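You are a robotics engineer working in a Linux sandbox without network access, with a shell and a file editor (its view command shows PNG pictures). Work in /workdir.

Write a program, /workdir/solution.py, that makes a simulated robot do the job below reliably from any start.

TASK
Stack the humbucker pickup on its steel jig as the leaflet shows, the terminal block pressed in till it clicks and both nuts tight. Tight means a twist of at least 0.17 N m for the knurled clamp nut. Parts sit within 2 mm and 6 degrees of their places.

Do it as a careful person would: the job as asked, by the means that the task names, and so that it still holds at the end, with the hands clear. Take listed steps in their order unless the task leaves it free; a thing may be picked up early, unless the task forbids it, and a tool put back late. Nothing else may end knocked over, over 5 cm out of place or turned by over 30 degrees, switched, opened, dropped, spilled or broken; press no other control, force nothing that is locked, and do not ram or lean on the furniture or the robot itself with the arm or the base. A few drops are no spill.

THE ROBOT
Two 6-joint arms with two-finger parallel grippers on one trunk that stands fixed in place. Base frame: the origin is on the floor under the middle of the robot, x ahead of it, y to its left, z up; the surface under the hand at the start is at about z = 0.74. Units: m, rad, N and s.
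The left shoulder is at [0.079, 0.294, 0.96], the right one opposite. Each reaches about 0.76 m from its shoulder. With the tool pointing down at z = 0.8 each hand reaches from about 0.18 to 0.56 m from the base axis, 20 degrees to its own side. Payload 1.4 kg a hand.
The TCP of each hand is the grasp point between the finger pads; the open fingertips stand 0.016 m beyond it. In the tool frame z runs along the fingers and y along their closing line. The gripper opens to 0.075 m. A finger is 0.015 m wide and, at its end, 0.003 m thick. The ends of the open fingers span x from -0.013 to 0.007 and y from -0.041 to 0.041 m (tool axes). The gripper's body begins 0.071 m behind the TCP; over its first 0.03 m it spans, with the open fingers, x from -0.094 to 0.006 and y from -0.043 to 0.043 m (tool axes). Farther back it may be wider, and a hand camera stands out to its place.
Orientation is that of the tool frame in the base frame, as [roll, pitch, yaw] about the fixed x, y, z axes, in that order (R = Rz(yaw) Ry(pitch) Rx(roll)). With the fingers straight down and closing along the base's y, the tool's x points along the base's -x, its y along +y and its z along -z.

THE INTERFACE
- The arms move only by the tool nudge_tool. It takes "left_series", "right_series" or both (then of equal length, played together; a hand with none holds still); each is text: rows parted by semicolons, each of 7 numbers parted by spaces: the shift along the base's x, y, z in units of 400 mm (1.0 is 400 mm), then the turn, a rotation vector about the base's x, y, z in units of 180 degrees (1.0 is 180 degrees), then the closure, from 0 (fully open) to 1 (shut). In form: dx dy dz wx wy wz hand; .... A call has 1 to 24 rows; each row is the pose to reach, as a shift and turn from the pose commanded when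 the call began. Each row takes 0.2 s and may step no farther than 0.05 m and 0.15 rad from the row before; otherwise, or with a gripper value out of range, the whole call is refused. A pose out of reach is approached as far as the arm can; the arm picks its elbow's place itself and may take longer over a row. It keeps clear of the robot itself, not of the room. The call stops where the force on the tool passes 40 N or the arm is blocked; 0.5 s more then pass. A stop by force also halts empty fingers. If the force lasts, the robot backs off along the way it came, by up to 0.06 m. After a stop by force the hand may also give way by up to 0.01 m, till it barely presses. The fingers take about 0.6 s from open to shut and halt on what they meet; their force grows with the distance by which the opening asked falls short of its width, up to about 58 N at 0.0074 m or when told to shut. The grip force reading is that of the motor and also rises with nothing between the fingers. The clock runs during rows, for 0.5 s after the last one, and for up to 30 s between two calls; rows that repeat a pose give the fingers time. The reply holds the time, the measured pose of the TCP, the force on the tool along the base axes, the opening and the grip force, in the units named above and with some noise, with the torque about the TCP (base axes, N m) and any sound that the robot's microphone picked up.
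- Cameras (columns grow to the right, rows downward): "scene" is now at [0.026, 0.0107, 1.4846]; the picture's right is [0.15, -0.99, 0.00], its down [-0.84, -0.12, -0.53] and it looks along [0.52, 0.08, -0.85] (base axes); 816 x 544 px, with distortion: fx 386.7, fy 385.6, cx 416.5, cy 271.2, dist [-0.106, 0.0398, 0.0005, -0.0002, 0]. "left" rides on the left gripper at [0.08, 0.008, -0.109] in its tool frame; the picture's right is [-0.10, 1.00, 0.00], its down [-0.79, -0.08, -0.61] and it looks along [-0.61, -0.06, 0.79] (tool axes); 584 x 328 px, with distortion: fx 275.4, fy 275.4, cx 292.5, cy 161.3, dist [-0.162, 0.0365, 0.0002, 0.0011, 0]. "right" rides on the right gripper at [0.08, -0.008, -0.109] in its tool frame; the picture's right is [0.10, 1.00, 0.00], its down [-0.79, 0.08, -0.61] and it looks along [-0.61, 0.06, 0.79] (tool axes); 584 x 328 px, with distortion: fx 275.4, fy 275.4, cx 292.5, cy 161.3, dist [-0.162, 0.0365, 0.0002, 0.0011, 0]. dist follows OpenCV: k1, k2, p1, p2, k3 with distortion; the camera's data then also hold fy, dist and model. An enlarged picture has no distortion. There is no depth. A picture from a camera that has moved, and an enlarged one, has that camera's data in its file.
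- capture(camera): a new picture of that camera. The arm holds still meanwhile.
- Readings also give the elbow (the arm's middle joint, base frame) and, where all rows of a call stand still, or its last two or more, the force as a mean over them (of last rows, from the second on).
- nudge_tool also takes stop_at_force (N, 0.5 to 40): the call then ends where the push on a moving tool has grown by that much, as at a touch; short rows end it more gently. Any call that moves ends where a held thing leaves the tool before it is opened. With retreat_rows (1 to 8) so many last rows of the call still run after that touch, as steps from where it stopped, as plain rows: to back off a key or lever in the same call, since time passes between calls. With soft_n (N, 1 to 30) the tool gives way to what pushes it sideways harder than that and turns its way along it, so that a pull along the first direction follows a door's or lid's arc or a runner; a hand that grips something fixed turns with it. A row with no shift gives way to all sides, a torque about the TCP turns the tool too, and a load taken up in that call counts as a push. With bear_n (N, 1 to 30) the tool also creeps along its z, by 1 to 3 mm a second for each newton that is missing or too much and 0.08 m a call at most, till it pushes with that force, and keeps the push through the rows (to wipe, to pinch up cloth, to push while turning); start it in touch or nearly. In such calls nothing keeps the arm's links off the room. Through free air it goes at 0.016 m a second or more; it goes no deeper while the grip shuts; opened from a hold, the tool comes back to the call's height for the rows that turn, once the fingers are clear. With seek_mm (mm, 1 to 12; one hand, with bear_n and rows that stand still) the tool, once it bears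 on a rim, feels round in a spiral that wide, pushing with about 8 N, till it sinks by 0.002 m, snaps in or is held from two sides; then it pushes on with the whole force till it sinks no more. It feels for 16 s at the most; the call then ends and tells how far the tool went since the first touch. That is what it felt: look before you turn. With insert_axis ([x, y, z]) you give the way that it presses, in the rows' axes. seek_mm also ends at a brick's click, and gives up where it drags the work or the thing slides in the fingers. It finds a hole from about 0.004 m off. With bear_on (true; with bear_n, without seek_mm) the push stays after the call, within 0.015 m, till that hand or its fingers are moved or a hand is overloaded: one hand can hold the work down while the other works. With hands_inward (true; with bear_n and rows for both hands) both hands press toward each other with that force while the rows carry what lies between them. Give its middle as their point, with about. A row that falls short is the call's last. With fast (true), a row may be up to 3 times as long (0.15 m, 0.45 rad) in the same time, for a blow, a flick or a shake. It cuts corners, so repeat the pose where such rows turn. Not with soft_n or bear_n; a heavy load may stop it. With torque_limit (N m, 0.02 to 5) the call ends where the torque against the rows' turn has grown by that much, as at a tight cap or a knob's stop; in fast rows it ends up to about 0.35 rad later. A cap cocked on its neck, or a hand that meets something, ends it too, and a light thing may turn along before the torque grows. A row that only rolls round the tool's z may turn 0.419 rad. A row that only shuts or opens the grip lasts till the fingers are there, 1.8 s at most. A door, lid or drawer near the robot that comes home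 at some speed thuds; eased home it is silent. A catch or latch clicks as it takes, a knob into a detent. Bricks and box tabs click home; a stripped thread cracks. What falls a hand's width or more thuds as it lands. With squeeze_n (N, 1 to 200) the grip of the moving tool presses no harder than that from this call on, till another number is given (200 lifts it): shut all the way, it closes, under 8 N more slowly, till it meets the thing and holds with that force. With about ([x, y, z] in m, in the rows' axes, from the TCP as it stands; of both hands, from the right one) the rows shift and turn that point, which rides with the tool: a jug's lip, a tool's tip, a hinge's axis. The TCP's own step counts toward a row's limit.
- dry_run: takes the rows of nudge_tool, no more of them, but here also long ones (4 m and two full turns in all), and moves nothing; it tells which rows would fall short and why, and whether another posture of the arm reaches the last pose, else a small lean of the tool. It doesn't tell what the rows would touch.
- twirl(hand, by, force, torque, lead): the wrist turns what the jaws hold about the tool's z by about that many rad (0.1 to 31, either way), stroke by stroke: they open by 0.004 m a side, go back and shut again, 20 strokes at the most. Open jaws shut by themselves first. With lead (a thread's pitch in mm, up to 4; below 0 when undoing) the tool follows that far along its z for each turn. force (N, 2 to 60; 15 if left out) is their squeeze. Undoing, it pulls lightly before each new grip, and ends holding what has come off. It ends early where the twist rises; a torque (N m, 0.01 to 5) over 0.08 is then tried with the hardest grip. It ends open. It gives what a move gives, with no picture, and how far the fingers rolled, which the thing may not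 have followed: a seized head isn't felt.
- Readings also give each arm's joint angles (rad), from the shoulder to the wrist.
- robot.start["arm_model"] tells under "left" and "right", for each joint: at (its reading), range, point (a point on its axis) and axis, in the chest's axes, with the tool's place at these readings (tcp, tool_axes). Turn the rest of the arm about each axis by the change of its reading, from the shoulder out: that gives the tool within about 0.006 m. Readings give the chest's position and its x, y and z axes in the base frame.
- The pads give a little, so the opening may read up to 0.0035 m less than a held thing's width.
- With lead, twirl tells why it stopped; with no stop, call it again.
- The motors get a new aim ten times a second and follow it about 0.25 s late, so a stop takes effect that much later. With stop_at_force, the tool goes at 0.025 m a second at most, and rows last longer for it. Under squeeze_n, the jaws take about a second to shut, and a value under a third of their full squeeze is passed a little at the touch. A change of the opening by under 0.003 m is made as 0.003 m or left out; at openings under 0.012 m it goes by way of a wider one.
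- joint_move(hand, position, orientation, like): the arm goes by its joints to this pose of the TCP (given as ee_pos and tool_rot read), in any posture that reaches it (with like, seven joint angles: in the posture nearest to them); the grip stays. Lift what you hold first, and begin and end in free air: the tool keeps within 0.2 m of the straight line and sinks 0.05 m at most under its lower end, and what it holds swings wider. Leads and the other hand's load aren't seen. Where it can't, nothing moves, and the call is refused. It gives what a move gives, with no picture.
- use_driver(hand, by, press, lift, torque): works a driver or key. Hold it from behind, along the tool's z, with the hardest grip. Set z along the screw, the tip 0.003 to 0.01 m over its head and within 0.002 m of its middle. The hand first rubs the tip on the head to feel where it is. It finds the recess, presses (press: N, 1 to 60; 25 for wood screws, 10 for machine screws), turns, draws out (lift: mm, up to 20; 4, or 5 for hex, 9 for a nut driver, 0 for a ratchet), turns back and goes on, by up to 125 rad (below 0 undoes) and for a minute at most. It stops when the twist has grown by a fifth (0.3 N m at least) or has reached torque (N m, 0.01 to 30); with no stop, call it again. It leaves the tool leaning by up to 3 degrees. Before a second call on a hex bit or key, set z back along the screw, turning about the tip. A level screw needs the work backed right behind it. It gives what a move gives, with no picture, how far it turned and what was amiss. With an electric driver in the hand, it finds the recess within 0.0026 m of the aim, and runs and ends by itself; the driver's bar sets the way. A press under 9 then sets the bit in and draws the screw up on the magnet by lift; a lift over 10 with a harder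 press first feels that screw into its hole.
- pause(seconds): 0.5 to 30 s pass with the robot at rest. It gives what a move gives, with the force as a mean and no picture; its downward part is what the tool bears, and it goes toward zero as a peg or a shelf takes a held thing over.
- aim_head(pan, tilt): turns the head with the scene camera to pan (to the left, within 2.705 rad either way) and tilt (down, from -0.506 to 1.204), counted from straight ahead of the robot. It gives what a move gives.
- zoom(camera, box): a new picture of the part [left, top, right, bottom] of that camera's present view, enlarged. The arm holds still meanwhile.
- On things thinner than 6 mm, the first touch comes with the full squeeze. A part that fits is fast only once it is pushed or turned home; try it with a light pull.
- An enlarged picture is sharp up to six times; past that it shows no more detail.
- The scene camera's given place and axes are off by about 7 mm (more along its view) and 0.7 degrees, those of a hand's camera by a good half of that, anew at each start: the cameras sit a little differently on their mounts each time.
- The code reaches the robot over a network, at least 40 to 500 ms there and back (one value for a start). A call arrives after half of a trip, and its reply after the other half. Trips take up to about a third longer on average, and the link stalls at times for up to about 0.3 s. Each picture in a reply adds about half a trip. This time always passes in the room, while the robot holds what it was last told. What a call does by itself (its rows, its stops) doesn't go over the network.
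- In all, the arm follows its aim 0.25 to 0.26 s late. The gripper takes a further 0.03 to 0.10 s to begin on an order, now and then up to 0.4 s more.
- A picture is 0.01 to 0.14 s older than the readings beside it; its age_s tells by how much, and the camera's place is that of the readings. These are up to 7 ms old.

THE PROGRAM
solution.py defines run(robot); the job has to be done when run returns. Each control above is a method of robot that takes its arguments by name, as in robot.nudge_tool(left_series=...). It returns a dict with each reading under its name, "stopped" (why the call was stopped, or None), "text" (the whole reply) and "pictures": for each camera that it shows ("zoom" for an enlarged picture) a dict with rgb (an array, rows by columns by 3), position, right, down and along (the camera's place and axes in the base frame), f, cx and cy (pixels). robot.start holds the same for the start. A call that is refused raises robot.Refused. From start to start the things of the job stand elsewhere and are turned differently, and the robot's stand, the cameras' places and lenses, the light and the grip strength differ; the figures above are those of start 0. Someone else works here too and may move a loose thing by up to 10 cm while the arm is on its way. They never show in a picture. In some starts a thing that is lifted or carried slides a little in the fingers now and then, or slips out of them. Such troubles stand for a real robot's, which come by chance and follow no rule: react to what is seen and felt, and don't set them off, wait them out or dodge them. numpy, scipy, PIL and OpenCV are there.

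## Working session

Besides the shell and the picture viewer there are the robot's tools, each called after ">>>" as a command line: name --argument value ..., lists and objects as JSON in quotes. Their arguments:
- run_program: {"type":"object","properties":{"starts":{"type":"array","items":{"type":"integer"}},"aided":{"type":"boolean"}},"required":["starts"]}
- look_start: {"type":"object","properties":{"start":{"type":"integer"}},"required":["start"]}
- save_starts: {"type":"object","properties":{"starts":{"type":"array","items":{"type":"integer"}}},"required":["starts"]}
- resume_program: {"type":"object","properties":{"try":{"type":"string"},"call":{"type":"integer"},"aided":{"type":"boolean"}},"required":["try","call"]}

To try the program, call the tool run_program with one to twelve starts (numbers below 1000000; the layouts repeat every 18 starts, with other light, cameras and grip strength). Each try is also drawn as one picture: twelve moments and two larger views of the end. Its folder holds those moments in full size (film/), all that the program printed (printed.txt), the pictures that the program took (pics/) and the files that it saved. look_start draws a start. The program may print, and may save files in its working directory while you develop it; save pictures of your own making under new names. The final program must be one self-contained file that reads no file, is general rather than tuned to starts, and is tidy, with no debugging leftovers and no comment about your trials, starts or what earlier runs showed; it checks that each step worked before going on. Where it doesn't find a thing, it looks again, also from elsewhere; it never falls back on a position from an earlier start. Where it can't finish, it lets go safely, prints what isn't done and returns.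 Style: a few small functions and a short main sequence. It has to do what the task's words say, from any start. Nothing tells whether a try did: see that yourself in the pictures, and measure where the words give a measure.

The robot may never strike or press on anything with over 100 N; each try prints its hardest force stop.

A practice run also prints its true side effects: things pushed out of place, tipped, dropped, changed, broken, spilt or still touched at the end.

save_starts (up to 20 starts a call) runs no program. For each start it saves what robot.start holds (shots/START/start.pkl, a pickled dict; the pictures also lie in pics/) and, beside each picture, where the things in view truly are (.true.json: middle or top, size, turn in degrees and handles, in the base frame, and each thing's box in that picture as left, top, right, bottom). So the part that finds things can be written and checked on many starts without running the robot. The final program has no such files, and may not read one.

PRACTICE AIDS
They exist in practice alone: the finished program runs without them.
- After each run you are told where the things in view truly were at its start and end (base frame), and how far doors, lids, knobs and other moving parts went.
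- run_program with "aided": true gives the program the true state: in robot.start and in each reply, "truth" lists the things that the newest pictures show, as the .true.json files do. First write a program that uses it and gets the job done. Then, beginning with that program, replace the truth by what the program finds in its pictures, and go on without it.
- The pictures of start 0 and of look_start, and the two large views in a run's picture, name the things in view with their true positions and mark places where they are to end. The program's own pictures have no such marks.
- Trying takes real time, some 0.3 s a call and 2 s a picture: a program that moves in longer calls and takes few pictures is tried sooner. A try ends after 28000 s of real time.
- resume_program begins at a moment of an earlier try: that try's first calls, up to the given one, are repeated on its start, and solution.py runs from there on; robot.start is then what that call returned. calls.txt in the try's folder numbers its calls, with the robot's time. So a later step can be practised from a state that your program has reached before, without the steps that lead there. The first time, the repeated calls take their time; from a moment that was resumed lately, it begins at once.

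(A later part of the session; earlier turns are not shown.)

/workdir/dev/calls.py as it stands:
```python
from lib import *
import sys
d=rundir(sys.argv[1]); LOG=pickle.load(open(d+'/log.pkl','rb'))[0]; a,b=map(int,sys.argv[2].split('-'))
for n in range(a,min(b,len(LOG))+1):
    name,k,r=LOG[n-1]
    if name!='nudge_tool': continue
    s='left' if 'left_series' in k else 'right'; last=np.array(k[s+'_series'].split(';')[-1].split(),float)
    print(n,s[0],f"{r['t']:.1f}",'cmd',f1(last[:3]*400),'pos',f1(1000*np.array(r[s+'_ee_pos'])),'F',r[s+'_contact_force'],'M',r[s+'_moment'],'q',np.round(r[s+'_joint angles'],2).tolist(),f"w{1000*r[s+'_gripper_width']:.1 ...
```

>>> run_program --starts '[44,46,38,19,24,29,32,84]'

```text
start 44: the program ran to its end; ended at 1898 s after 768 calls; force stops 0; side effects: none; picture: runs/029_start44/film.png
truly, at the start (base frame, m): potting jig middle [0.412, 0.072, 0.774], turned 167.0 degrees; pickup base plate middle [0.426, 0.27, 0.768], turned -90.0 degrees; pickup coil middle [0.608, 0.3, 0.759], turned -165.0 degrees; pole piece middle [0.487, 0.162, 0.762], turned 165.0 degrees; pole piece middle [0.381, -0.199, 0.745], turned -91.0 degrees; pole piece middle [0.42, -0.1, 0.762], turned 49.0 degrees; pole piece middle [0.502, -0.113, 0.762], turned 92.0 degrees; pickup coil middle [0.596, 0.38, 0.756], turned 165.0 degrees; pole piece middle [0.497, -0.018, 0.762], turned 32.0 degrees; pole piece middle [0.411, -0.073, 0.762], turned -94.0 degrees; pole piece middle [0.568, -0.269, 0.762], turned 179.0 degrees; pole piece middle [0.631, -0.178, 0.762], turned 69.0 degrees; pickup cover middle [0.555, -0.16, 0.761], turned -93.0 degrees; clamp sleeve middle [0.585, -0.036, 0.761], turned -136.0 degrees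; clamp sleeve middle [0.55, 0.18, 0.761], turned -22.0 degrees; knurled clamp nut middle [0.569, 0.051, 0.757], turned 31.0 degrees
truly, at the end (base frame, m): potting jig middle [0.408, 0.073, 0.774], turned 166.0 degrees; pickup base plate middle [0.404, 0.063, 0.771], turned -14.0 degrees; pickup coil middle [0.404, 0.059, 0.774], turned 166.0 degrees; pole piece middle [0.377, 0.066, 0.777], turned 179.0 degrees; pole piece middle [0.414, 0.057, 0.778], turned 153.0 degrees; pole piece middle [0.432, 0.052, 0.778], turned -1.0 degrees; pole piece middle [0.395, 0.061, 0.777], turned 102.0 degrees; pickup coil middle [0.41, 0.085, 0.774], turned 167.0 degrees; pole piece middle [0.42, 0.083, 0.778], turned -52.0 degrees; pole piece middle [0.383, 0.091, 0.777], turned -52.0 degrees; pole piece middle [0.401, 0.086, 0.778], turned -155.0 degrees; pole piece middle [0.438, 0.078, 0.779], turned 101.0 degrees; pickup cover middle [0.409, 0.072, 0.776], turned 166.0 degrees; clamp sleeve middle [0.471, 0.057, 0.781], turned -138.0 degrees; knurled clamp nut middle [0.343, 0.088, 0.793], turned -163.0 degrees; knurled clamp nut middle [0.471, 0.057, 0.797], turned 42.0 degrees
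Done: the pickup is stacked, the terminal block has clicked and both nuts are tight.

start 46: the program ran to its end; ended at 1897 s after 840 calls; force stops 0; side effects: none; picture: runs/029_start46/film.png
truly, at the start (base frame, m): potting jig middle [0.417, 0.048, 0.776], turned 116.0 degrees; pickup base plate middle [0.426, 0.27, 0.768], turned -90.0 degrees; pickup coil middle [0.611, 0.335, 0.759], turned 41.0 degrees; pole piece middle [0.462, -0.257, 0.762], turned 38.0 degrees; pole piece middle [0.387, -0.12, 0.751], turned -126.0 degrees; pole piece middle [0.63, -0.188, 0.762], turned -9.0 degrees; pole piece middle [0.488, -0.125, 0.762], turned -178.0 degrees; pickup coil middle [0.511, 0.34, 0.759], turned -70.0 degrees; pole piece middle [0.396, -0.153, 0.762], turned 42.0 degrees; pole piece middle [0.61, -0.242, 0.762], turned -175.0 degrees; pole piece middle [0.489, -0.295, 0.745], turned -2.0 degrees; pole piece middle [0.491, -0.081, 0.762], turned -166.0 degrees; pickup cover middle [0.555, -0.16, 0.761], turned -93.0 degrees; clamp sleeve middle [0.547, 0.116, 0.761], turned 119.0 degrees; clamp sleeve middle [0.616, 0.139, 0.761], turned 8.0 degrees; knurled clamp nut middle [0.613, 0.094, 0.757], turned -99.0 degrees
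truly, at the end (base frame, m): potting jig middle [0.415, 0.048, 0.776], turned 116.0 degrees; pickup base plate middle [0.406, 0.045, 0.773], turned -63.0 degrees; pickup coil middle [0.403, 0.043, 0.776], turned -64.0 degrees; pole piece middle [0.39, 0.068, 0.779], turned 78.0 degrees; pole piece middle [0.407, 0.034, 0.779], turned 171.0 degrees; pole piece middle [0.416, 0.017, 0.779], turned 50.0 degrees; pole piece middle [0.399, 0.051, 0.779], turned -163.0 degrees; pickup coil middle [0.426, 0.054, 0.776], turned 117.0 degrees; pole piece middle [0.43, 0.045, 0.779], turned -119.0 degrees; pole piece middle [0.422, 0.062, 0.779], turned -132.0 degrees; pole piece middle [0.439, 0.029, 0.779], turned 38.0 degrees; pole piece middle [0.413, 0.079, 0.779], turned -150.0 degrees; pickup cover middle [0.415, 0.047, 0.778], turned -63.0 degrees; clamp sleeve middle [0.385, 0.108, 0.781], turned -37.0 degrees; clamp sleeve middle [0.444, -0.01, 0.781], turned -32.0 degrees; knurled clamp nut middle [0.386, 0.107, 0.797], turned 150.0 degrees
438 TROUBLE 14: it is not where it was t1001
Done: the pickup is stacked, the terminal block has clicked and both nuts are tight.

start 38: the program ran to its end; ended at 2380 s after 950 calls; force stops 0; side effects: none; picture: runs/029_start38/film.png
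truly, at the start (base frame, m): potting jig middle [0.435, 0.023, 0.775], turned 179.0 degrees; pickup base plate middle [0.426, 0.27, 0.768], turned -90.0 degrees; pickup coil middle [0.618, 0.302, 0.759], turned 112.0 degrees; pole piece middle [0.424, 0.145, 0.762], turned 72.0 degrees; pole piece middle [0.465, 0.108, 0.762], turned -110.0 degrees; pole piece middle [0.473, -0.252, 0.762], turned 134.0 degrees; pole piece middle [0.51, -0.258, 0.762], turned 114.0 degrees; pickup coil middle [0.513, 0.327, 0.759], turned -57.0 degrees; pole piece middle [0.387, -0.12, 0.751], turned 81.0 degrees; pole piece middle [0.628, -0.187, 0.762], turned -100.0 degrees; pole piece middle [0.494, -0.11, 0.762], turned 64.0 degrees; pole piece middle [0.405, -0.276, 0.751], turned 77.0 degrees; pickup cover middle [0.555, -0.16, 0.761], turned -93.0 degrees; clamp sleeve middle [0.607, 0.048, 0.761], turned -125.0 degrees; clamp sleeve middle [0.633, -0.149, 0.761], turned 128.0 degrees; knurled clamp nut middle [0.632, 0.125, 0.757], turned 102.0 degrees
truly, at the end (base frame, m): potting jig middle [0.433, 0.024, 0.775], turned 178.0 degrees; pickup base plate middle [0.432, 0.014, 0.772], turned -2.0 degrees; pickup coil middle [0.432, 0.01, 0.775], turned 178.0 degrees; pole piece middle [0.404, 0.011, 0.778], turned 62.0 degrees; pole piece middle [0.423, 0.01, 0.778], turned 62.0 degrees; pole piece middle [0.442, 0.009, 0.778], turned 165.0 degrees; pole piece middle [0.461, 0.008, 0.779], turned 137.0 degrees; pickup coil middle [0.433, 0.036, 0.775], turned -2.0 degrees; pole piece middle [0.443, 0.035, 0.778], turned 123.0 degrees; pole piece middle [0.462, 0.035, 0.779], turned -67.0 degrees; pole piece middle [0.424, 0.036, 0.778], turned 88.0 degrees; pole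 piece middle [0.405, 0.038, 0.778], turned -91.0 degrees; pickup cover middle [0.434, 0.023, 0.776], turned 178.0 degrees; clamp sleeve middle [0.499, 0.021, 0.781], turned -125.0 degrees; knurled clamp nut middle [0.367, 0.027, 0.794], turned -75.0 degrees; knurled clamp nut middle [0.499, 0.021, 0.797], turned 4.0 degrees
87 TROUBLE 2: it can't be put there in this grip t253
158 TROUBLE 3: it is not where it was t436
196 TROUBLE 3: it is not to be seen t540
225 TROUBLE 3: it is not to be seen t616
290 TROUBLE 3: it doesn't go in t785
Done: the pickup is stacked, the terminal block has clicked and both nuts are tight.

start 19: the program ran to its end; ended at 2057 s after 851 calls; force stops 0; side effects: none; picture: runs/029_start19/film.png
truly, at the start (base frame, m): potting jig middle [0.475, 0.05, 0.776], turned -90.0 degrees; pickup base plate middle [0.426, 0.27, 0.768], turned -90.0 degrees; pickup coil middle [0.631, 0.297, 0.759], turned 84.0 degrees; pole piece middle [0.39, -0.2, 0.751], turned 18.0 degrees; pole piece middle [0.398, 0.069, 0.762], turned -31.0 degrees; pole piece middle [0.509, -0.277, 0.751], turned -56.0 degrees; pole piece middle [0.497, -0.121, 0.762], turned 13.0 degrees; pickup coil middle [0.553, 0.27, 0.759], turned 68.0 degrees; pole piece middle [0.491, -0.062, 0.762], turned 120.0 degrees; pole piece middle [0.412, -0.066, 0.762], turned -54.0 degrees; pole piece middle [0.383, -0.241, 0.745], turned 91.0 degrees; pole piece middle [0.502, -0.151, 0.762], turned 5.0 degrees; pickup cover middle [0.555, -0.16, 0.761], turned -93.0 degrees; clamp sleeve middle [0.553, -0.056, 0.761], turned -129.0 degrees; clamp sleeve middle [0.604, 0.091, 0.761], turned 1.0 degrees; knurled clamp nut middle [0.624, 0.003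, 0.757], turned 52.0 degrees
truly, at the end (base frame, m): potting jig middle [0.475, 0.05, 0.776], turned -91.0 degrees; pickup base plate middle [0.465, 0.051, 0.773], turned -90.0 degrees; pickup coil middle [0.461, 0.051, 0.776], turned -90.0 degrees; pole piece middle [0.461, 0.022, 0.779], turned -52.0 degrees; pole piece middle [0.461, 0.079, 0.779], turned -26.0 degrees; pole piece middle [0.461, 0.041, 0.779], turned -103.0 degrees; pole piece middle [0.461, 0.06, 0.779], turned 25.0 degrees; pickup coil middle [0.487, 0.05, 0.776], turned -90.0 degrees; pole piece middle [0.487, 0.078, 0.779], turned -52.0 degrees; pole piece middle [0.487, 0.021, 0.779], turned 179.0 degrees; pole piece middle [0.487, 0.04, 0.779], turned 25.0 degrees; pickup cover middle [0.475, 0.049, 0.778], turned -91.0 degrees; clamp sleeve middle [0.474, -0.015, 0.781], turned -36.0 degrees; knurled clamp nut middle [0.475, -0.016, 0.797], turned 37.0 degrees; knurled clamp nut middle [0.476, 0.116, 0.797], turned 131.0 degrees; terminal block middle [0.434, 0.051, 0.779], turned 90.0 degrees
125 TROUBLE 3: it is not in the grip as it should be t340
Done: the pickup is stacked, the terminal block has clicked and both nuts are tight.

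start 24: the program ran to its end; ended at 2251 s after 905 calls; force stops 0; side effects: none; picture: runs/029_start24/film.png
truly, at the start (base frame, m): potting jig middle [0.475, 0.05, 0.776], turned -90.0 degrees; pickup base plate middle [0.425, 0.27, 0.768], turned -90.0 degrees; pickup coil middle [0.617, 0.306, 0.759], turned 23.0 degrees; pole piece middle [0.371, -0.155, 0.745], turned -88.0 degrees; pole piece middle [0.4, 0.062, 0.762], turned 94.0 degrees; pole piece middle [0.408, -0.031, 0.762], turned -174.0 degrees; pole piece middle [0.613, -0.227, 0.762], turned -118.0 degrees; pickup coil middle [0.527, 0.303, 0.759], turned -90.0 degrees; pole piece middle [0.513, 0.159, 0.762], turned 175.0 degrees; pole piece middle [0.387, -0.129, 0.751], turned -170.0 degrees; pole piece middle [0.609, -0.194, 0.762], turned -89.0 degrees; pole piece middle [0.381, 0.1, 0.745], turned -91.0 degrees; pickup cover middle [0.555, -0.16, 0.761], turned -93.0 degrees; clamp sleeve middle [0.529, 0.204, 0.761], turned 124.0 degrees; clamp sleeve middle [0.634, 0.003, 0.761], turned 27.0 degrees; knurled clamp nut middle [0.578, -0.05, 0.757], turned 56.0 degrees
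truly, at the end (base frame, m): potting jig middle [0.475, 0.05, 0.776], turned -90.0 degrees; pickup base plate middle [0.466, 0.049, 0.773], turned -90.0 degrees; pickup coil middle [0.462, 0.05, 0.776], turned -90.0 degrees; pole piece middle [0.462, 0.021, 0.779], turned -2.0 degrees; pole piece middle [0.462, 0.078, 0.779], turned 110.0 degrees; pole piece middle [0.462, 0.059, 0.779], turned -150.0 degrees; pole piece middle [0.462, 0.04, 0.779], turned -87.0 degrees; pickup coil middle [0.488, 0.05, 0.776], turned 91.0 degrees; pole piece middle [0.488, 0.078, 0.779], turned 168.0 degrees; pole piece middle [0.488, 0.059, 0.779], turned -169.0 degrees; pole piece middle [0.488, 0.04, 0.779], turned -50.0 degrees; pole piece middle [0.488, 0.022, 0.779], turned -19.0 degrees; pickup cover middle [0.475, 0.049, 0.778], turned -90.0 degrees; clamp sleeve middle [0.474, 0.116, 0.781], turned 103.0 degrees; clamp sleeve middle [0.479, -0.011, 0.805], turned -25.0 degrees; knurled clamp nut middle [0.578, -0.05, 0.757], turned 56.0 degrees
406 TROUBLE 13: it is not where it was t1040
507 TROUBLE 15: it is not to be seen in its place t1294
556 TROUBLE 15: it is not to be seen t1404
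604 TROUBLE 15: it is not to be seen t1514
651 TROUBLE 15: it is not to be seen t1626
699 TROUBLE 15: it is not to be seen t1738
746 TROUBLE 15: it is not to be seen t1846
810 TROUBLE 15: it is not to be seen t2009
857 TROUBLE 15: it is not to be seen t2117
903 TROUBLE 15: there is no way to take it to its place t2235
Not done, as there is no way to take it to its place: sleeve, nut, nut.

start 29: the program ran to its end; ended at 2793 s after 1151 calls; force stops 0; side effects: none; picture: runs/029_start29/film.png
truly, at the start (base frame, m): potting jig middle [0.475, 0.15, 0.776], turned -90.0 degrees; pickup base plate middle [0.425, 0.37, 0.768], turned -90.0 degrees; pickup coil middle [0.575, 0.424, 0.759], turned -96.0 degrees; pole piece middle [0.498, -0.117, 0.762], turned 87.0 degrees; pole piece middle [0.502, 0.29, 0.762], turned -37.0 degrees; pole piece middle [0.41, -0.175, 0.751], turned 81.0 degrees; pole piece middle [0.543, -0.157, 0.762], turned 27.0 degrees; pole piece middle [0.4, 0.119, 0.762], turned -41.0 degrees; pole piece middle [0.383, 0.088, 0.745], turned -93.0 degrees; pole piece middle [0.403, 0.051, 0.762], turned 63.0 degrees; pole piece middle [0.449, -0.157, 0.762], turned -71.0 degrees; pickup cover middle [0.555, -0.06, 0.761], turned -93.0 degrees; clamp sleeve middle [0.617, 0.16, 0.761], turned -135.0 degrees; clamp sleeve middle [0.64, 0.052, 0.761], turned -76.0 degrees; knurled clamp nut middle [0.557, 0.108, 0.757], turned 139.0 degrees; knurled clamp nut middle [0.617, -0.003, 0.757], turned 2.0 degrees
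truly, at the end (base frame, m): potting jig middle [0.474, 0.149, 0.776], turned -92.0 degrees; pickup base plate middle [0.464, 0.151, 0.773], turned -92.0 degrees; pickup coil middle [0.46, 0.151, 0.776], turned -92.0 degrees; pole piece middle [0.46, 0.16, 0.779], turned 98.0 degrees; pole piece middle [0.46, 0.122, 0.779], turned 81.0 degrees; pole piece middle [0.462, 0.179, 0.779], turned 77.0 degrees; pole piece middle [0.46, 0.141, 0.779], turned 69.0 degrees; pickup coil middle [0.486, 0.15, 0.776], turned 88.0 degrees; pole piece middle [0.487, 0.178, 0.779], turned -50.0 degrees; pole piece middle [0.484, 0.121, 0.78], turned -59.0 degrees; pole piece middle [0.485, 0.14, 0.779], turned 78.0 degrees; pole piece middle [0.486, 0.159, 0.779], turned -83.0 degrees; pickup cover middle [0.473, 0.148, 0.778], turned -92.0 degrees; clamp sleeve middle [0.476, 0.216, 0.781], turned -42.0 degrees; clamp sleeve middle [0.471, 0.084, 0.781], turned 52.0 degrees; knurled clamp nut middle [0.476, 0.215, 0.797], turned 64.0 degrees
113 TROUBLE 3: it is not where it was t293
116 TROUBLE 3: stopped in row 24 (left hand): the arm was blocked; the commanded pose is now the measured one t303
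117 TROUBLE 3: stopped in row 1 (left hand): the arm was blocked; the commanded pose is now the measured one t304
145 TROUBLE 3: the arm doesn't reach there t380
232 TROUBLE 4: the arm doesn't reach there t611
233 TROUBLE 4: stopped in row 24 (left hand): the arm was blocked; the commanded pose is now the measured one t617
598 TROUBLE 15: it is not to be seen in its place t1513
640 TROUBLE 15: it is not where it was t1619
679 TROUBLE 15: it is not in the grip as it should be t1711
716 TROUBLE 15: it is not in the grip as it should be t1794
Done: the pickup is stacked, the terminal block has clicked and both nuts are tight.

start 32: the program ran to its end; ended at 1685 s after 692 calls; force stops 0; side effects: none; picture: runs/029_start32/film.png
truly, at the start (base frame, m): potting jig middle [0.475, 0.15, 0.776], turned -90.0 degrees; pickup base plate middle [0.426, 0.37, 0.768], turned -90.0 degrees; pickup coil middle [0.642, 0.397, 0.759], turned 12.0 degrees; pole piece middle [0.388, 0.01, 0.751], turned 117.0 degrees; pole piece middle [0.517, -0.185, 0.745], turned -1.0 degrees; pole piece middle [0.383, -0.079, 0.745], turned 76.0 degrees; pole piece middle [0.421, -0.157, 0.762], turned -79.0 degrees; pickup coil middle [0.57, 0.46, 0.759], turned 178.0 degrees; pole piece middle [0.387, 0.18, 0.751], turned -14.0 degrees; pole piece middle [0.397, 0.109, 0.762], turned 172.0 degrees; pole piece middle [0.487, -0.169, 0.762], turned -129.0 degrees; pole piece middle [0.51, 0.04, 0.762], turned -151.0 degrees; pickup cover middle [0.599, -0.056, 0.761], turned 93.0 degrees; clamp sleeve middle [0.624, 0.182, 0.761], turned -144.0 degrees; clamp sleeve middle [0.629, 0.093, 0.761], turned -98.0 degrees; knurled clamp nut middle [0.631, 0.278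, 0.757], turned -126.0 degrees
truly, at the end (base frame, m): potting jig middle [0.43, 0.159, 0.776], turned -98.0 degrees; pickup base plate middle [0.422, 0.16, 0.773], turned -98.0 degrees; pickup coil middle [0.418, 0.16, 0.776], turned -98.0 degrees; pole piece middle [0.422, 0.189, 0.779], turned 178.0 degrees; pole piece middle [0.416, 0.151, 0.779], turned -99.0 degrees; pole piece middle [0.414, 0.131, 0.779], turned 11.0 degrees; pole piece middle [0.419, 0.17, 0.779], turned -116.0 degrees; pickup coil middle [0.444, 0.156, 0.776], turned 81.0 degrees; pole piece middle [0.377, 0.177, 0.745], turned -89.0 degrees; pole piece middle [0.367, 0.112, 0.745], turned 89.0 degrees; pole piece middle [0.445, 0.165, 0.779], turned -36.0 degrees; pole piece middle [0.449, 0.184, 0.779], turned 6.0 degrees; pickup cover middle [0.598, -0.056, 0.761], turned 93.0 degrees; clamp sleeve middle [0.623, 0.182, 0.761], turned -144.0 degrees; clamp sleeve middle [0.628, 0.093, 0.761], turned -98.0 degrees; knurled clamp nut middle [0.63, 0.278, 0.757], turned -126.0 degrees
110 TROUBLE 2: the arm doesn't reach there t279
156 TROUBLE 2: the arm doesn't reach there t385
210 TROUBLE 2: the arm doesn't reach there t518
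264 TROUBLE 2: the arm doesn't reach there t650
497 TROUBLE 7: stopped in row 7 (right hand): the held thing left the tool; the commanded pose is now the measured one t1190
672 TROUBLE 11: stopped in row 12 (left hand): the arm was blocked (hand on something outside); the commanded pose is now the measured one t1644
676 TROUBLE 11: the arm doesn't reach there t1650
679 TROUBLE 11: the arm doesn't reach there t1653
682 TROUBLE 11: the arm doesn't reach there t1657
685 TROUBLE 11: the arm doesn't reach there t1661
687 TROUBLE 11: the arm doesn't reach there t1663
689 TROUBLE 11: something is in the hand's way t1671
690 TROUBLE 11: something is in the hand's way t1676
691 TROUBLE 11: something is in the hand's way t1680
Not done, as something is in the hand's way: steel pole, steel pole, cover, sleeve, sleeve, nut, nut.
692 TROUBLE 11: something is in the hand's way t1685
The hands are not clear, as something is in the hand's way.

start 84: the program did not end by itself; ended at 457 s after 165 calls; force stops 0; side effects: none; picture: runs/029_start84/film.png
truly, at the start (base frame, m): potting jig middle [0.402, 0.234, 0.774], turned -45.0 degrees; pickup base plate middle [0.426, 0.47, 0.768], turned -90.0 degrees; pickup coil middle [0.607, 0.597, 0.752], turned 173.0 degrees; pole piece middle [0.615, 0.016, 0.762], turned -128.0 degrees; pole piece middle [0.388, -0.029, 0.751], turned 24.0 degrees; pole piece middle [0.502, 0.074, 0.762], turned 57.0 degrees; pole piece middle [0.49, 0.008, 0.762], turned 40.0 degrees; pickup coil middle [0.546, 0.483, 0.759], turned -130.0 degrees; pole piece middle [0.409, -0.076, 0.751], turned -122.0 degrees; pole piece middle [0.483, -0.069, 0.762], turned -71.0 degrees; pole piece middle [0.508, -0.079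, 0.751], turned 165.0 degrees; pole piece middle [0.388, 0.009, 0.751], turned 92.0 degrees; pickup cover middle [0.555, 0.04, 0.761], turned -93.0 degrees; clamp sleeve middle [0.612, 0.056, 0.761], turned -158.0 degrees; knurled clamp nut middle [0.63, 0.253, 0.757], turned 146.0 degrees; knurled clamp nut middle [0.556, 0.266, 0.757], turned 175.0 degrees
truly, at the end (base frame, m): 
39 TROUBLE 1: stopped in row 5 (left hand): the held thing left the tool; the commanded pose is now the measured one t127
130 TROUBLE 3: it is not where it was t368
```

```bash
cd /workdir/dev; ls -l --time-style=full-iso ../runs/029*/said.txt | cut -c35-; tail -5 ../runs/029_start84/calls.txt | cut -c1-150; tail -3 ../runs/029_start84/printed.txt; ls ../runs/029_start84; free -m; dmesg 2>/dev/null | tail -3; cat /sys/fs/cgroup/memory.events /sys/fs/cgroup/memory.max /sys/fs/cgroup/memory.peak 2>/dev/null; grep -h "  ! " ../runs/029_start{29,32}/said.txt | grep -v snap | cut -c1-200
```

```text
7-01-01 03:16:07.497229327 +0000 ../runs/029_start19/said.txt
7-01-01 02:33:14.118430454 +0000 ../runs/029_start24/said.txt
7-01-01 03:29:45.761963955 +0000 ../runs/029_start29/said.txt
7-01-01 02:23:06.726934454 +0000 ../runs/029_start32/said.txt
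7-01-01 03:26:00.752506826 +0000 ../runs/029_start38/said.txt
7-01-01 03:13:54.478996605 +0000 ../runs/029_start44/said.txt
7-01-01 03:02:53.272136503 +0000 ../runs/029_start46/said.txt
7-01-01 01:50:39.487767911 +0000 ../runs/029_start84/said.txt
161 455.1 s zoom
162 455.5 s zoom
163 456.0 s zoom
164 456.5 s zoom
165 457.0 s zoom
39 TROUBLE 1: stopped in row 5 (left hand): the held thing left the tool; the commanded pose is now the measured one t127
130 TROUBLE 3: it is not where it was t368
calls.txt
film
film.png
log.pkl
pics
printed.txt
said.txt
solution.py
               total        used        free      shared  buff/cache   available
Mem:            3984         351        3613          13         250        3633
Swap:              0           0           0
116   ! stopped in row 24 (left hand): the arm was blocked; the commanded pose is now the measured one 
117   ! stopped in row 1 (left hand): the arm was blocked; the commanded pose is now the measured one 
144   ! ['left hand out of reach, approached as far as the arm can: row 11 (row 11: joint 4 at its end (1 is at the shoulder); short by 0.009 m and 0.035 rad)', 'stops so far
231   ! ["left hand out of reach, approached as far as the arm can: row 5 (row 5: the arm can't take that pose from this posture; short by 0.007 m and 0.0 rad)", 'stops so fa
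233   ! stopped in row 24 (left hand): the arm was blocked; the commanded pose is now the measured one 
907   ! stopped in row 16 (left hand): the torque grew by the amount asked; the commanded pose is now the measured one 
928   ! stopped in row 3 (left hand): the torque grew by the amount asked; the commanded pose is now the measured one 
936   ! stopped in row 3 (left hand): the held thing left the tool; the commanded pose is now the measured one 
943   ! stopped in row 2 (left hand): the torque grew by the amount asked; the commanded pose is now the measured one 
956   ! stopped in row 4 (left hand): the held thing left the tool; the commanded pose is now the measured one 
965   ! stopped in row 3 (left hand): the torque grew by the amount asked; the commanded pose is now the measured one 
972   ! stopped in row 2 (left hand): the held thing left the tool; the commanded pose is now the measured one 
981   ! stopped in row 3 (left hand): the torque grew by the amount asked; the commanded pose is now the measured one 
995   ! stopped in row 3 (left hand): the held thing left the tool; the commanded pose is now the measured one 
1004   ! stopped in row 2 (left hand): the torque grew by the amount asked; the commanded pose is now the measured one 
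1138   ! stopped in row 17 (left hand): the torque grew by the amount asked; the commanded pose is now the measured one 
109   ! ["left hand out of reach, approached as far as the arm can: row 2 (row 2: the arm would meet the robot's body; short by 0.004 m and 0.017 rad)"] 
155   ! ["left hand out of reach, approached as far as the arm can: row 4 (row 4: the arm would meet the robot's body; short by 0.007 m and 0.017 rad)"] 
209   ! ["left hand out of reach, approached as far as the arm can: row 4 (row 4: the arm would meet the robot's body; short by 0.004 m and 0.017 rad)"] 
263   ! ["left hand out of reach, approached as far as the arm can: row 4 (row 4: the arm would meet the robot's body; short by 0.005 m and 0.017 rad)"] 
497   ! stopped in row 7 (right hand): the held thing left the tool; the commanded pose is now the measured one 
672   ! stopped in row 12 (left hand): the arm was blocked (hand on something outside); the commanded pose is now the measured one 
675   ! ["left hand out of reach, approached as far as the arm can: row 2 (row 2: the arm would meet the robot's body; short by 0.004 m and 0.0 rad)", 'stops so far: 1'] 
678   ! ["left hand out of reach, approached as far as the arm can: row 4 (row 4: the arm would meet the robot's body; short by 0.008 m and 0.017 rad)", 'stops so far: 1'] 
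681   ! ["left hand out of reach, approached as far as the arm can: row 3 (row 3: the arm would meet the robot's body; short by 0.007 m and 0.017 rad)", 'stops so far: 1'] 
684   ! ["left hand out of reach, approached as far as the arm can: row 4 (row 4: the arm would meet the robot's body; short by 0.005 m and 0.017 rad)", 'stops so far: 1'] 
686   ! ["left hand out of reach, approached as far as the arm can: row 2 (row 2: the arm would meet the robot's body; short by 0.013 m and 0.017 rad)", 'stops so far: 1'] 
```

```bash
cd /workdir/dev; grep -vE "close |hold |checkpoint|survey" ../runs/029_start32/said.txt | awk '($1>=56 && $1<=112) || ($1>=270 && $1<=325)' | cut -c1-150; python calls.py 029_start32 100-111 | cut -c1-170;
```

```text
58  placed 0.92 tint 0.60 off [-0.2 0.0 -0.3][0.1 0.5 0.1]
58 2 block  at [563.0 250.4 756.0] left cost 29 tilt 10 skew 0 rest [303.7 142.3 745.0]
61  pick 0.81 0.91 tint 0.94  part [0.0 -0.0 0.0][0.0 0.0 -0.1] err [-4.6 -0.5 -1.0][-0.7 1.8 -0.1] miss [-0.3 0.4 18.1][-0.2 0.5 -1.0]
63  touched -1.2
65  pick 0.00 0.94 tint 0.95  part [-0.0 -0.0 0.0][0.0 -0.0 0.0] err [-4.0 -1.2 -2.9][-0.7 1.8 -0.1] miss [-1.1 1.3 -0.1][-0.0 0.2 0.5]
66  closed 17.0 of 18.0 force 59.8 moved [-1.2 -0.1 -0.5][-0.1 0.1 0.3]
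73  rest err [2.0 4.0 -2.8][0.3 2.7 0.2] miss [-1.2 0.7 -0.5][0.1 0.3 0.1]
75 2 block  at [302.4 147.5 745.0] left cost 21 tilt -35 skew 0 rest False
79  pick 0.82 0.82 tint 0.74  part [-0.0 0.0 0.0][-0.0 -0.0 0.5] err [3.0 -1.6 2.1][-0.6 2.4 0.6] miss [8.2 -0.5 18.6][-0.2 1.0 -1.1]
81  touched -0.6
83  pick 0.00 0.91 tint 0.86  part [-0.0 0.0 0.0][-0.0 0.0 -0.9] err [2.0 -1.4 1.5][-0.6 2.4 0.6] miss [-2.0 -1.4 0.2][-0.2 0.1 0.6]
84  closed 17.0 of 18.0 force 60.1 moved [-1.6 -1.1 0.3][-0.2 0.1 0.6]
88  wide 0.75 0.88 stack [0.7 0.2 0.0][0.0 0.0 -0.1] err [1.9 1.8 -10.6][1.4 2.1 -0.9] miss [1.0 1.6 13.3][1.4 0.5 -0.8]
90   lean 0.88 [-1.6 -0.7 3.6][-0.1 0.3 0.0]
91  hover miss [-0.7 1.7 3.9][0.0 0.1 -0.1]
93   lean 0.87 [0.1 0.5 4.1][-0.0 0.2 -0.1]
94  hover miss [0.6 0.1 4.2][0.3 0.0 -0.2]
97  stir 3 miss [-1.3 0.1 -1.7][0.4 0.5 -0.2]
98   lean 0.89 [0.1 -0.4 3.0][-0.2 0.5 0.4]
99  press 7 miss [-1.5 -1.0 0.0][0.3 0.7 -0.0] F [3.3, 0.5, 4.3]
100   lean 0.88 [-0.2 -0.3 1.1][-0.5 0.3 0.0]
101  press 11 miss [-1.9 -0.5 -0.7][0.2 0.8 -0.1] F [2.4, 0.5, 7.2]
102   lean 0.88 [-0.1 -0.4 1.1][-0.4 0.2 0.2]
103  press 15 miss [-2.2 1.3 -1.7][0.2 0.9 -0.0] F [1.0, -0.1, 13.3]
104   lean 0.88 [-0.1 -0.4 1.0][-0.4 0.1 0.0]
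105  press 19 miss [-2.6 0.0 -1.2][0.3 1.0 -0.1] F [-0.3, -0.1, 17.7]
106   lean 0.89 [-0.1 -0.4 0.9][-0.6 0.3 0.0]
107  press 23 miss [-2.5 -0.3 -2.6][0.3 1.0 -0.2] F [-0.3, 0.7, 20.7]
108   lean 0.87 [-0.2 -0.4 0.8][-0.6 0.2 0.0]
109   ! ["left hand out of reach, approached as far as the arm can: row 2 (row 2: the arm would meet the robot's body; short by 0.004 m and 0.017 rad)
110 TROUBLE 2: the arm doesn't reach there
280 stack 0.80
288  examine block 0.62 [345.1 145.6 745.0] up [-0.0 1.0 -0.0]: 0.93 [344.0 145.0 747.0] up [-0.0 1.0 -0.0]
288 2 block  at [344.0 145.0 747.0] left cost 37 tilt 5 skew 0 rest [303.1 142.5 745.0]
290  pick 0.75 0.96 tint 1.00  part [-0.0 0.0 0.0][0.0 0.0 0.0] err [-1.1 4.0 1.8][0.5 3.7 0.2] miss [0.3 0.5 27.5][-2.8 3.9 0.2]
292  touched -3.8
294  pick 0.00 0.91 tint 0.96  part [-0.0 -0.0 -0.0][-0.0 0.0 -0.0] err [-1.4 2.2 -2.1][0.5 3.7 0.2] miss [0.9 -2.3 0.2][-2.2 1.0 0.0]
296  pick 0.00 0.90 tint 0.97  part [-0.0 -0.0 -0.0][0.0 0.0 -0.2] err [-1.0 2.7 -2.6][0.5 3.7 0.2] miss [0.8 -1.5 -0.1][-1.2 0.7 -0.1]
297  closed 17.0 of 18.0 force 60.1 moved [0.5 -1.3 -0.2][-1.3 0.8 0.0]
302  rest err [1.0 3.9 -1.9][0.4 2.9 0.2] miss [-0.3 -0.5 3.1][-0.0 0.2 0.1]
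304 2 block  at [302.8 146.5 745.0] left cost 30 tilt -35 skew 0 rest False
308  pick 0.75 0.96 tint 0.86  part [-0.0 -0.0 0.0][0.0 0.0 0.0] err [1.0 -1.6 2.0][-0.1 2.6 0.4] miss [-0.2 2.4 16.0][8.7 -0.3 0.3]
310  touched -0.3
312  pick 0.00 0.95 tint 0.86  part [-0.0 -0.0 0.0][-0.0 -0.0 0.2] err [2.0 -1.0 1.8][-0.1 2.6 0.4] miss [-0.5 0.7 0.8][3.6 0.2 -0.8]
313  closed 17.0 of 18.0 force 60.3 moved [-0.6 0.7 0.7][3.5 0.2 -0.6]
318  wide 0.78 0.82 stack [0.3 0.0 -0.0][-0.0 0.2 -0.0] err [3.4 1.2 -12.7][1.5 2.0 -0.8] miss [8.3 -3.3 22.2][-4.4 -5.0 -1.5]
320   lean 0.84 [0.9 1.7 6.2][2.6 -1.8 -0.9]
321  hover miss [1.6 -1.4 6.2][-2.2 -2.2 -1.1]
323   lean 0.82 [-0.0 -0.7 5.1][1.0 -0.6 -0.5]
324  hover miss [-0.7 -0.1 5.0][-0.8 -0.7 -0.7]
101 l 270.0 cmd [-20.4 8.9 -19.0] pos [413.4 142.3 796.2] F [2.4, 0.5, 7.2] M [-0.03, -0.08, -0.07] q [0.58, 0.41, 0.0, 2.55, -0.72, 2.04, 0.38] w17.0 
103 l 272.2 cmd [-21.8 10.0 -15.8] pos [411.7 143.5 793.6] F [1.0, -0.1, 13.3] M [-0.03, -0.12, 0.0] q [0.58, 0.42, 0.0, 2.56, -0.72, 2.04, 0.38] w17.0 
105 l 274.4 cmd [-22.8 11.8 -13.8] pos [409.6 143.4 791.6] F [-0.3, -0.1, 17.7] M [-0.02, -0.18, -0.04] q [0.58, 0.42, 0.0, 2.56, -0.71, 2.03, 0.37] w17.0 
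107 l 276.6 cmd [-23.4 11.2 -10.9] pos [407.6 143.0 788.2] F [-0.3, 0.7, 20.7] M [-0.01, -0.19, -0.01] q [0.58, 0.43, 0.0, 2.56, -0.72, 2.03, 0.38] w17.0 
109 l 278.1 cmd [-17.9 8.2 -8.0] pos [407.7 144.4 786.8] F [1.1, -1.1, 19.9] M [-0.01, -0.24, 0.04] q [0.58, 0.43, 0.0, 2.56, -0.72, 2.03, 0.38] w17.0 
110 l 279.1 cmd [5.5 -2.9 2.1] pos [407.3 142.7 787.9] F [1.1, 1.1, 20.5] M [0.0, -0.23, -0.07] q [0.58, 0.43, 0.0, 2.56, -0.72, 2.03, 0.38] w17.0 
111 l 284.9 cmd [64.8 -46.6 136.3] pos [364.0 151.4 843.1] F [-1.9, 1.3, 0.2] M [0.03, -0.04, 0.0] q [0.39, 0.06, 0.0, 2.44, 0.07, 1.64, 0.89] w17.0 
```

```bash
cd /workdir/dev; grep -vE "close |hold |checkpoint|survey" ../runs/029_start32/said.txt | awk '($1>=630 && $1<=676)' | cut -c1-150; python calls.py 029_start32 668-676 | cut -c1-170; echo; grep -vE "close |hold |checkpoint" ../runs/029_start29/said.txt | awk '($1>=108 && $1<=146) || ($1>=222 && $1<=234)' | cut -c1-150; python calls.py 029_start29 111-119 | cut -c1-170;  python calls.py 029_start29 143-146 | cut -c1-170; python calls.py 029_start29 229-235 | cut -c1-170
```

```text
633  placed 0.80 tint 0.93 off [0.1 -0.0 2.2][0.2 1.6 -0.0]
633 10 pole steel at [486.6 -171.2 762.5] right cost 7 tilt 35 skew 0 rest False
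639  pick 0.94 0.92 tint 0.44  part [-0.3 0.1 0.2][-0.3 0.6 0.0] err [-2.4 -4.8 -2.9][-0.5 1.9 1.1] miss [-1.2 0.0 22.8][0.2 -1.5 0.2]
641  pick 0.00 0.88 tint 0.34  part [-0.4 0.2 0.4][-1.0 -0.7 0.0] err [-2.7 -5.4 -2.8][-0.5 1.9 1.1] miss [0.3 -0.4 -0.5][1.1 0.8 0.1]
642  closed 7.8 of 9.4 force 59.3 moved [0.3 -0.3 -0.4][1.1 0.7 0.1]
646  wide 0.81 0.83 stack [-0.1 -0.1 0.1][0.0 0.0 -0.0] err [1.1 -11.4 -8.6][-1.5 1.0 1.6] miss [-2.1 -3.9 25.5][-0.7 -0.0 0.6]
648  hover miss [0.3 0.3 8.3][0.0 0.2 0.1]
650  stir 3 miss [-0.5 -1.6 -6.9][-0.4 0.4 0.1]
655  placed 0.87 tint 1.00 off [0.1 0.2 0.1][0.6 -1.4 -0.0]
666  examine pole 0.34 [371.2 176.5 751.7] up [1.0 0.2 0.0]: 0.72 [372.0 179.5 751.5] up [1.0 0.1 0.0]
666 11 pole steel at [372.0 179.5 751.5] left cost 27 tilt 51 skew 0 rest [342.8 146.6 740.0]
669  pick 0.70 0.50 tint 0.58 0.04 part [-0.8 -0.1 -0.1][0.0 -0.9 1.4] err [-1.9 2.3 -8.8][1.5 2.4 -1.0] miss [10.8 0.8 24.4][0.8 -0.4 -7.4]
671  pick 0.00 0.61 tint 0.44 0.02 part [1.8 0.2 -0.2][0.5 -2.3 -1.8] err [-2.1 5.4 -5.4][1.5 2.4 -1.0] miss [-1.0 1.4 3.7][0.2 0.7 1.1]
672   ! stopped in row 12 (left hand): the arm was blocked (hand on something outside); the commanded pose is now the measured one 
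672 TROUBLE 11: stopped in row 12 (left hand): the arm was blocked (hand on something outside); the commanded pose is now the measured one
675   ! ["left hand out of reach, approached as far as the arm can: row 2 (row 2: the arm would meet the robot's body; short by 0.004 m and 0.0 rad)",
676 TROUBLE 11: the arm doesn't reach there
668 l 1633.8 cmd [0.0 -0.0 -19.9] pos [357.4 176.4 789.8] F [-0.5, 0.1, 0.2] M [-0.03, 0.03, -0.03] q [0.6, 0.33, 0.0, 2.82, -0.88, 2.09, 0.4] w23.8 
670 l 1640.2 cmd [-10.6 -0.7 -24.2] pos [347.3 174.2 765.4] F [0.6, 0.0, -1.6] M [-0.01, -0.01, -0.03] q [0.69, 0.49, 0.0, 2.8, -0.97, 2.24, 0.56] w23.8 
672 l 1644.2 cmd [1.4 -2.1 -3.7] pos [348.4 162.5 768.0] F [0.1, 0.5, -0.3] M [0.02, 0.03, -0.02] q [0.69, 0.51, 0.0, 2.82, -1.07, 2.17, 0.5] w23.8 stopped in row 12 (lef
673 l 1645.4 cmd [0.0 -0.0 0.0] pos [348.5 162.9 767.8] F [0.0, 0.3, 2.9] M [0.04, 0.5, -0.02] q [0.69, 0.51, 0.0, 2.82, -1.07, 2.17, 0.5] w37.8 
674 l 1647.5 cmd [-18.4 11.9 15.5] pos [331.5 176.1 782.8] F [0.0, 0.2, -0.3] M [0.0, -0.02, -0.03] q [0.68, 0.3, 0.0, 2.86, -0.83, 2.16, 0.52] w37.8 
675 l 1648.6 cmd [-184.0 345.5 202.9] pos [323.6 182.4 800.3] F [-0.3, -0.9, -1.8] M [-0.01, 0.0, 0.0] q [0.67, 0.13, 0.0, 2.87, -0.63, 2.14, 0.52] w37.8 
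676 l 1649.5 cmd [6.0 -4.4 -15.7] pos [327.7 178.1 786.5] F [-0.4, 1.2, 1.7] M [0.03, 0.06, 0.02] q [0.68, 0.26, 0.0, 2.87, -0.78, 2.15, 0.52] w37.8 

109  pick 0.82 1.00 tint 0.97  part [-0.0 0.0 0.0][-0.0 -0.0 0.0] err [-13.3 2.4 7.2][-0.0 -6.5 1.0] miss [-10.6 3.1 17.8][-0.0 -2.4 0.7]
111  pick 0.00 0.40 tint 0.62  part [0.1 -0.0 -0.0][0.0 0.0 0.3] err [-19.1 1.7 7.7][-0.0 -6.5 1.0] miss [0.2 -1.8 2.8][0.1 -0.9 -0.4]
113  pick 0.00 0.29 tint 0.41  part [-0.0 -0.0 0.0][0.0 -0.0 0.0] err [-18.0 2.5 7.5][-0.0 -6.5 1.0] miss [6.1 2.9 7.8][0.3 -1.9 -0.1]
113 TROUBLE 3: it is not where it was
116   ! stopped in row 24 (left hand): the arm was blocked; the commanded pose is now the measured one 
116 TROUBLE 3: stopped in row 24 (left hand): the arm was blocked; the commanded pose is now the measured one
117   ! stopped in row 1 (left hand): the arm was blocked; the commanded pose is now the measured one 
117 TROUBLE 3: stopped in row 1 (left hand): the arm was blocked; the commanded pose is now the measured one
128 stack 0.80
128 survey co0.91 coc0.63 cob0.54 nu0.90 nu0.86 sl0.67 sl0.56 pob0.70 pob0.70 pob0.65 pos0.53 pos0.49 pos0.47 pob0.45 pos0.28
136  examine coil 0.63 [549.0 424.1 763.0] up [1.0 -0.1 0.0]: 0.91 [547.7 424.3 763.9] up [-1.0 0.1 -0.0]
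136 3 coil cream at [547.7 424.3 763.9] left cost 23 tilt -10 skew 0 rest [305.1 256.6 748.0]
139  pick 0.83 0.82 tint 0.82  part [0.0 0.0 0.0][0.0 0.0 0.1] err [-10.1 4.3 4.8][0.2 -5.8 1.1] miss [-0.8 -1.2 23.9][-1.9 -0.7 -1.5]
141  pick 0.00 0.92 tint 0.83  part [-0.1 -0.1 -0.0][-0.0 0.0 -0.4] err [-12.8 2.9 5.6][0.2 -5.8 1.1] miss [-2.2 -0.1 -0.0][-0.8 0.4 0.4]
142  closed 15.7 of 16 force 51.2 moved [-2.0 -1.1 1.2][-0.8 0.3 0.3]
144   ! ['left hand out of reach, approached as far as the arm can: row 11 (row 11: joint 4 at its end (1 is at the shoulder); short by 0.009 m and 0.
145 TROUBLE 3: the arm doesn't reach there
224  pick 0.79 0.72 tint 0.79  part [0.3 0.4 -0.2][0.4 0.4 0.0] err [-7.9 2.2 12.1][1.3 -5.5 1.9] miss [-1.3 -8.8 25.7][-1.1 -4.7 -0.4]
226  pick 0.00 0.93 tint 0.82  part [0.8 0.3 -0.4][-0.7 -0.5 0.1] err [-9.4 3.1 10.2][1.3 -5.5 1.9] miss [-2.9 -1.4 -3.0][0.5 -1.4 0.2]
228  pick 0.00 0.80 tint 0.83  part [0.8 0.9 -1.1][-0.2 1.4 0.2] err [-9.5 3.0 9.9][1.3 -5.5 1.9] miss [-0.8 -0.2 2.0][0.2 -2.5 0.3]
229  closed 23.4 of 24 force 50.7 moved [-1.9 -0.1 2.1][0.1 -2.1 0.2]
231   ! ["left hand out of reach, approached as far as the arm can: row 5 (row 5: the arm can't take that pose from this posture; short by 0.007 m and
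232 TROUBLE 4: the arm doesn't reach there
233   ! stopped in row 24 (left hand): the arm was blocked; the commanded pose is now the measured one 
233 TROUBLE 4: stopped in row 24 (left hand): the arm was blocked; the commanded pose is now the measured one
112 l 292.7 cmd [1.1 1.2 -1.7] pos [597.0 436.2 776.8] F [0.8, -0.4, 1.6] M [-0.01, -0.06, 0.02] q [-0.05, 1.5, 0.0, 0.3, 1.34, 2.02, -1.76] w37.8 
114 l 294.1 cmd [0.0 0.0 0.0] pos [605.4 437.5 787.0] F [0.0, -0.6, 2.2] M [0.01, 0.04, 0.07] q [-0.04, 1.49, 0.0, 0.28, 1.33, 2.03, -1.75] w51.8 
115 l 296.8 cmd [10.1 2.8 43.2] pos [589.9 436.5 801.0] F [2.7, -0.6, -1.5] M [0.13, 0.03, -0.02] q [-0.04, 1.43, 0.0, 0.35, 1.39, 2.05, -1.75] w51.8 
116 l 302.8 cmd [-309.9 118.6 164.4] pos [289.6 556.9 971.4] F [-4.5, -2.8, -2.3] M [0.05, -0.01, -0.04] q [-0.69, 0.46, 0.0, 1.33, 1.4, 1.74, -0.57] w51.8 stopped in row
117 l 304.4 cmd [0.0 0.0 0.0] pos [283.7 552.0 967.3] F [-2.6, -1.3, -2.1] M [0.01, -0.01, 0.0] q [-0.69, 0.45, 0.0, 1.36, 1.41, 1.74, -0.57] w65.8 stopped in row 1 (left
118 l 305.4 cmd [0.0 0.0 0.0] pos [287.6 554.4 971.4] F [-2.5, -2.0, -0.3] M [-0.05, -0.03, 0.06] q [-0.69, 0.46, 0.0, 1.33, 1.41, 1.74, -0.57] w74.5 
119 l 307.5 cmd [-0.5 -2.3 27.7] pos [287.7 554.0 997.8] F [0.1, 0.5, -0.1] M [0.01, 0.0, -0.01] q [-0.69, 0.45, 0.0, 1.23, 1.51, 1.74, -0.56] w74.5 
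143 l 376.1 cmd [-0.1 0.0 24.2] pos [556.3 418.8 792.5] F [4.3, 0.1, -0.8] M [0.01, -0.05, -0.01] q [-0.1, 1.22, 0.0, 0.69, 1.31, 1.73, -1.73] w15.7 
144 l 379.0 cmd [-239.4 -161.8 -6.5] pos [483.9 310.5 851.5] F [-1.5, 0.5, -0.2] M [-0.05, -0.06, 0.02] q [0.16, 0.95, 0.0, 1.04, 1.49, 1.79, -1.76] w15.7 
145 l 379.9 cmd [22.7 21.3 0.4] pos [496.1 331.5 848.6] F [-2.8, -0.7, -1.7] M [-0.01, 0.01, 0.01] q [0.1, 1.02, 0.0, 0.92, 1.53, 1.78, -1.75] w15.7 
146 l 385.3 cmd [62.3 92.8 -59.4] pos [562.9 425.1 791.2] F [-1.3, 0.3, 0.0] M [0.01, -0.05, -0.02] q [-0.12, 1.21, 0.0, 0.71, 1.26, 1.71, -1.74] w15.7 
229 l 606.6 cmd [0.0 0.0 0.0] pos [640.8 425.1 768.3] F [1.3, 0.4, -0.5] M [-0.02, -0.03, 0.01] q [-0.1, 1.3, 0.0, 0.68, 0.68, 2.06, 0.25] w23.4 
230 l 608.4 cmd [3.1 -4.7 23.2] pos [638.7 421.3 780.3] F [-1.1, -0.3, -0.8] M [-0.01, -0.01, -0.02] q [-0.09, 1.31, 0.0, 0.61, 0.77, 2.06, 0.26] w23.4 
231 l 610.2 cmd [-155.6 -134.2 101.7] pos [630.3 421.0 836.5] F [1.2, 0.6, -1.0] M [-0.02, 0.11, -0.02] q [-0.09, 1.36, 0.0, 0.27, 1.1, 2.05, 0.26] w23.4 
232 l 611.0 cmd [0.6 -0.1 -6.5] pos [630.4 420.8 831.2] F [2.4, -0.4, 0.0] M [-0.04, 0.05, -0.03] q [-0.09, 1.35, 0.0, 0.3, 1.07, 2.05, 0.26] w23.4 
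233 l 617.2 cmd [-186.8 -163.8 30.2] pos [449.0 262.0 872.4] F [-3.9, -0.8, -0.7] M [0.01, -0.04, 0.0] q [-0.06, 0.55, 0.0, 1.58, 0.97, 0.99, -1.07] w23.4 stopped in row 
234 l 622.9 cmd [-112.9 -84.4 -91.7] pos [342.3 178.9 783.5] F [3.2, 2.5, -1.5] M [0.01, 0.01, -0.01] q [0.01, 0.57, 0.0, 2.17, 0.57, 0.55, -1.66] w23.4 
235 l 624.0 cmd [0.4 1.0 -1.5] pos [342.5 179.2 783.4] F [-0.6, 0.1, -0.2] M [0.01, 0.01, 0.0] q [0.01, 0.57, 0.0, 2.17, 0.57, 0.55, -1.67] w23.4 
```

```bash
cd /workdir/dev; cat t_body4.py | cut -c1-220; cat calls.py | cut -c1-260; cat x6.py | cut -c1-200
```

```text
import io,contextlib
with contextlib.redirect_stdout(io.StringIO()): exec(open('t_body2.py').read().split('def panel')[0])
base=rows[0][1]
extra=[[0.923,0.527,2.409,-0.677,1.819-1.571,0.274],[0.672,0.302,2.854,-0.803,2.033-1.571,0.398],[0.866,0.098,2.354,0.773,2.37-1.571,1.588]]
T=np.array([tool_pose(base,q) for q in Q])
for q in extra[:1]:
    for s5 in (1,-1):
      for s6 in (1,-1): print(s5,s6,f1(tool_pose(base,np.array(q)*[1,1,1,1,s5,s6])[:3,3]))
best=[]
for pt in [(x,0,z) for x in (-44,0,40,80) for z in (-110,-166,-200)]:
    W=T[:,:3,:3]@np.array(pt,float)+T[:,:3,3]; C=T[:,:3,:3]@np.array([80,0,-109.])+T[:,:3,3]
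    for a in range(180,240,10):
      for b in range(180,270,10):
        for c in (1.05,1.12,1.2,1.3):
          for d in (0,200,220,230,240,250):
            for e in (2.72,2.85,2.95,3.05):
              f=(C[:,0]<a)|(norm(W[:,:2])<b)|(Q[:,0]>c)|(norm(C[:,:2])<d)|(Q[:,2]>e)
              best.append((3*int((bad&~f).sum())+int((f&~bad).sum()),int((bad&~f).sum()),int((f&~bad).sum()),pt,a,b,c,d,e))
best.sort()
for b in best[:6]: print(b)
C=T[:,:3,:3]@np.array([80,0,-109.])+T[:,:3,3]; f=(C[:,0]<205)|(Q[:,0]>1.12)|(Q[:,2]>2.72); print('now',(bad&~f).sum(),(f&~bad).sum())
_,_,_,pt,a,b,c,d,e=best[0]; W=T[:,:3,:3]@np.array(pt,float)+T[:,:3,3]; f=(C[:,0]<a)|(norm(W[:,:2])<b)|(Q[:,0]>c)|(norm(C[:,:2])<d)|(Q[:,2]>e)
for i in np.flatnonzero(bad&~f): print(Q[i].round(2).tolist(),f1(C[i]),f1(W[i]),rows[i][3][84:112])
print('----')
for a,b,e in ((205,235,2.9),(215,235,2.9),(215,240,2.85),(210,235,2.85)):
    f=(C[:,0]<a)|(norm(W[:,:2])<b)|(Q[:,0]>1.12)|(Q[:,2]>e); print(a,b,e,(bad&~f).sum(),(f&~bad).sum())
from lib import *
import sys
d=rundir(sys.argv[1]); LOG=pickle.load(open(d+'/log.pkl','rb'))[0]; a,b=map(int,sys.argv[2].split('-'))
for n in range(a,min(b,len(LOG))+1):
    name,k,r=LOG[n-1]
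    if name!='nudge_tool': continue
    s='left' if 'left_series' in k else 'right'; last=np.array(k[s+'_series'].split(';')[-1].split(),float)
    print(n,s[0],f"{r['t']:.1f}",'cmd',f1(last[:3]*400),'pos',f1(1000*np.array(r[s+'_ee_pos'])),'F',r[s+'_contact_force'],'M',r[s+'_moment'],'q',np.round(r[s+'_joint angles'],2).tolist(),f"w{1000*r[s+'_gripper_width']:.1f}",r['stopped'] or '')

def map_body(robot, arm, n):
    rng, rows = np.random.default_rng(int(1e4 * abs(robot.start["left_ee_pos"][0]))), []
    s = -np.sign(arm.base[1])
    while len(rows) < n:
        q = np.array([s * rng.uniform(-0.3, 1.4), rng.uniform(-0.3, 1.1), rng.uniform(1.7, 3.03), rng.uniform(-1.5, 1.5), rng.uniform(-1, 1), rng.uniform(-1.8, 1.8)])
        T = tool_pose(arm.base, q)
        if not (745 < T[2, 3] < 880 and T[0, 3] > 260 and T[2, 2] < -0.45 and T[0, 2] > -0.3) or q[2] < 2.3 and abs(q[0]) < 0.7: continue
        row = [*offset(arm.aim, T) / np.repeat([400, np.pi], 3), 0]
        try: text = robot.robot.dry_run(**{arm.side + "_series": " ".join(f"{v:.6f}" for v in row)})["text"]
        except robot.Refused as e: text = "REFUSED " + str(e)
        rows.append((arm.side, arm.base, q, text))
    pickle.dump(rows, open("body.pkl", "wb"))

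def run(robot):
    robot = Tap(robot); bench = Bench(robot)
    for step in (1, 2):
        if trouble := bench.insist(bench.advance, 2): print("not done", trouble); break
    bench.insist(bench.free_hands, 2); save()
    arm = bench.arms[1]; arm.travel(pose([330, -200, 900], 0.3 * Z) @ pose(turn=165 * DEG * Y))
    map_body(robot, arm, 200)
```

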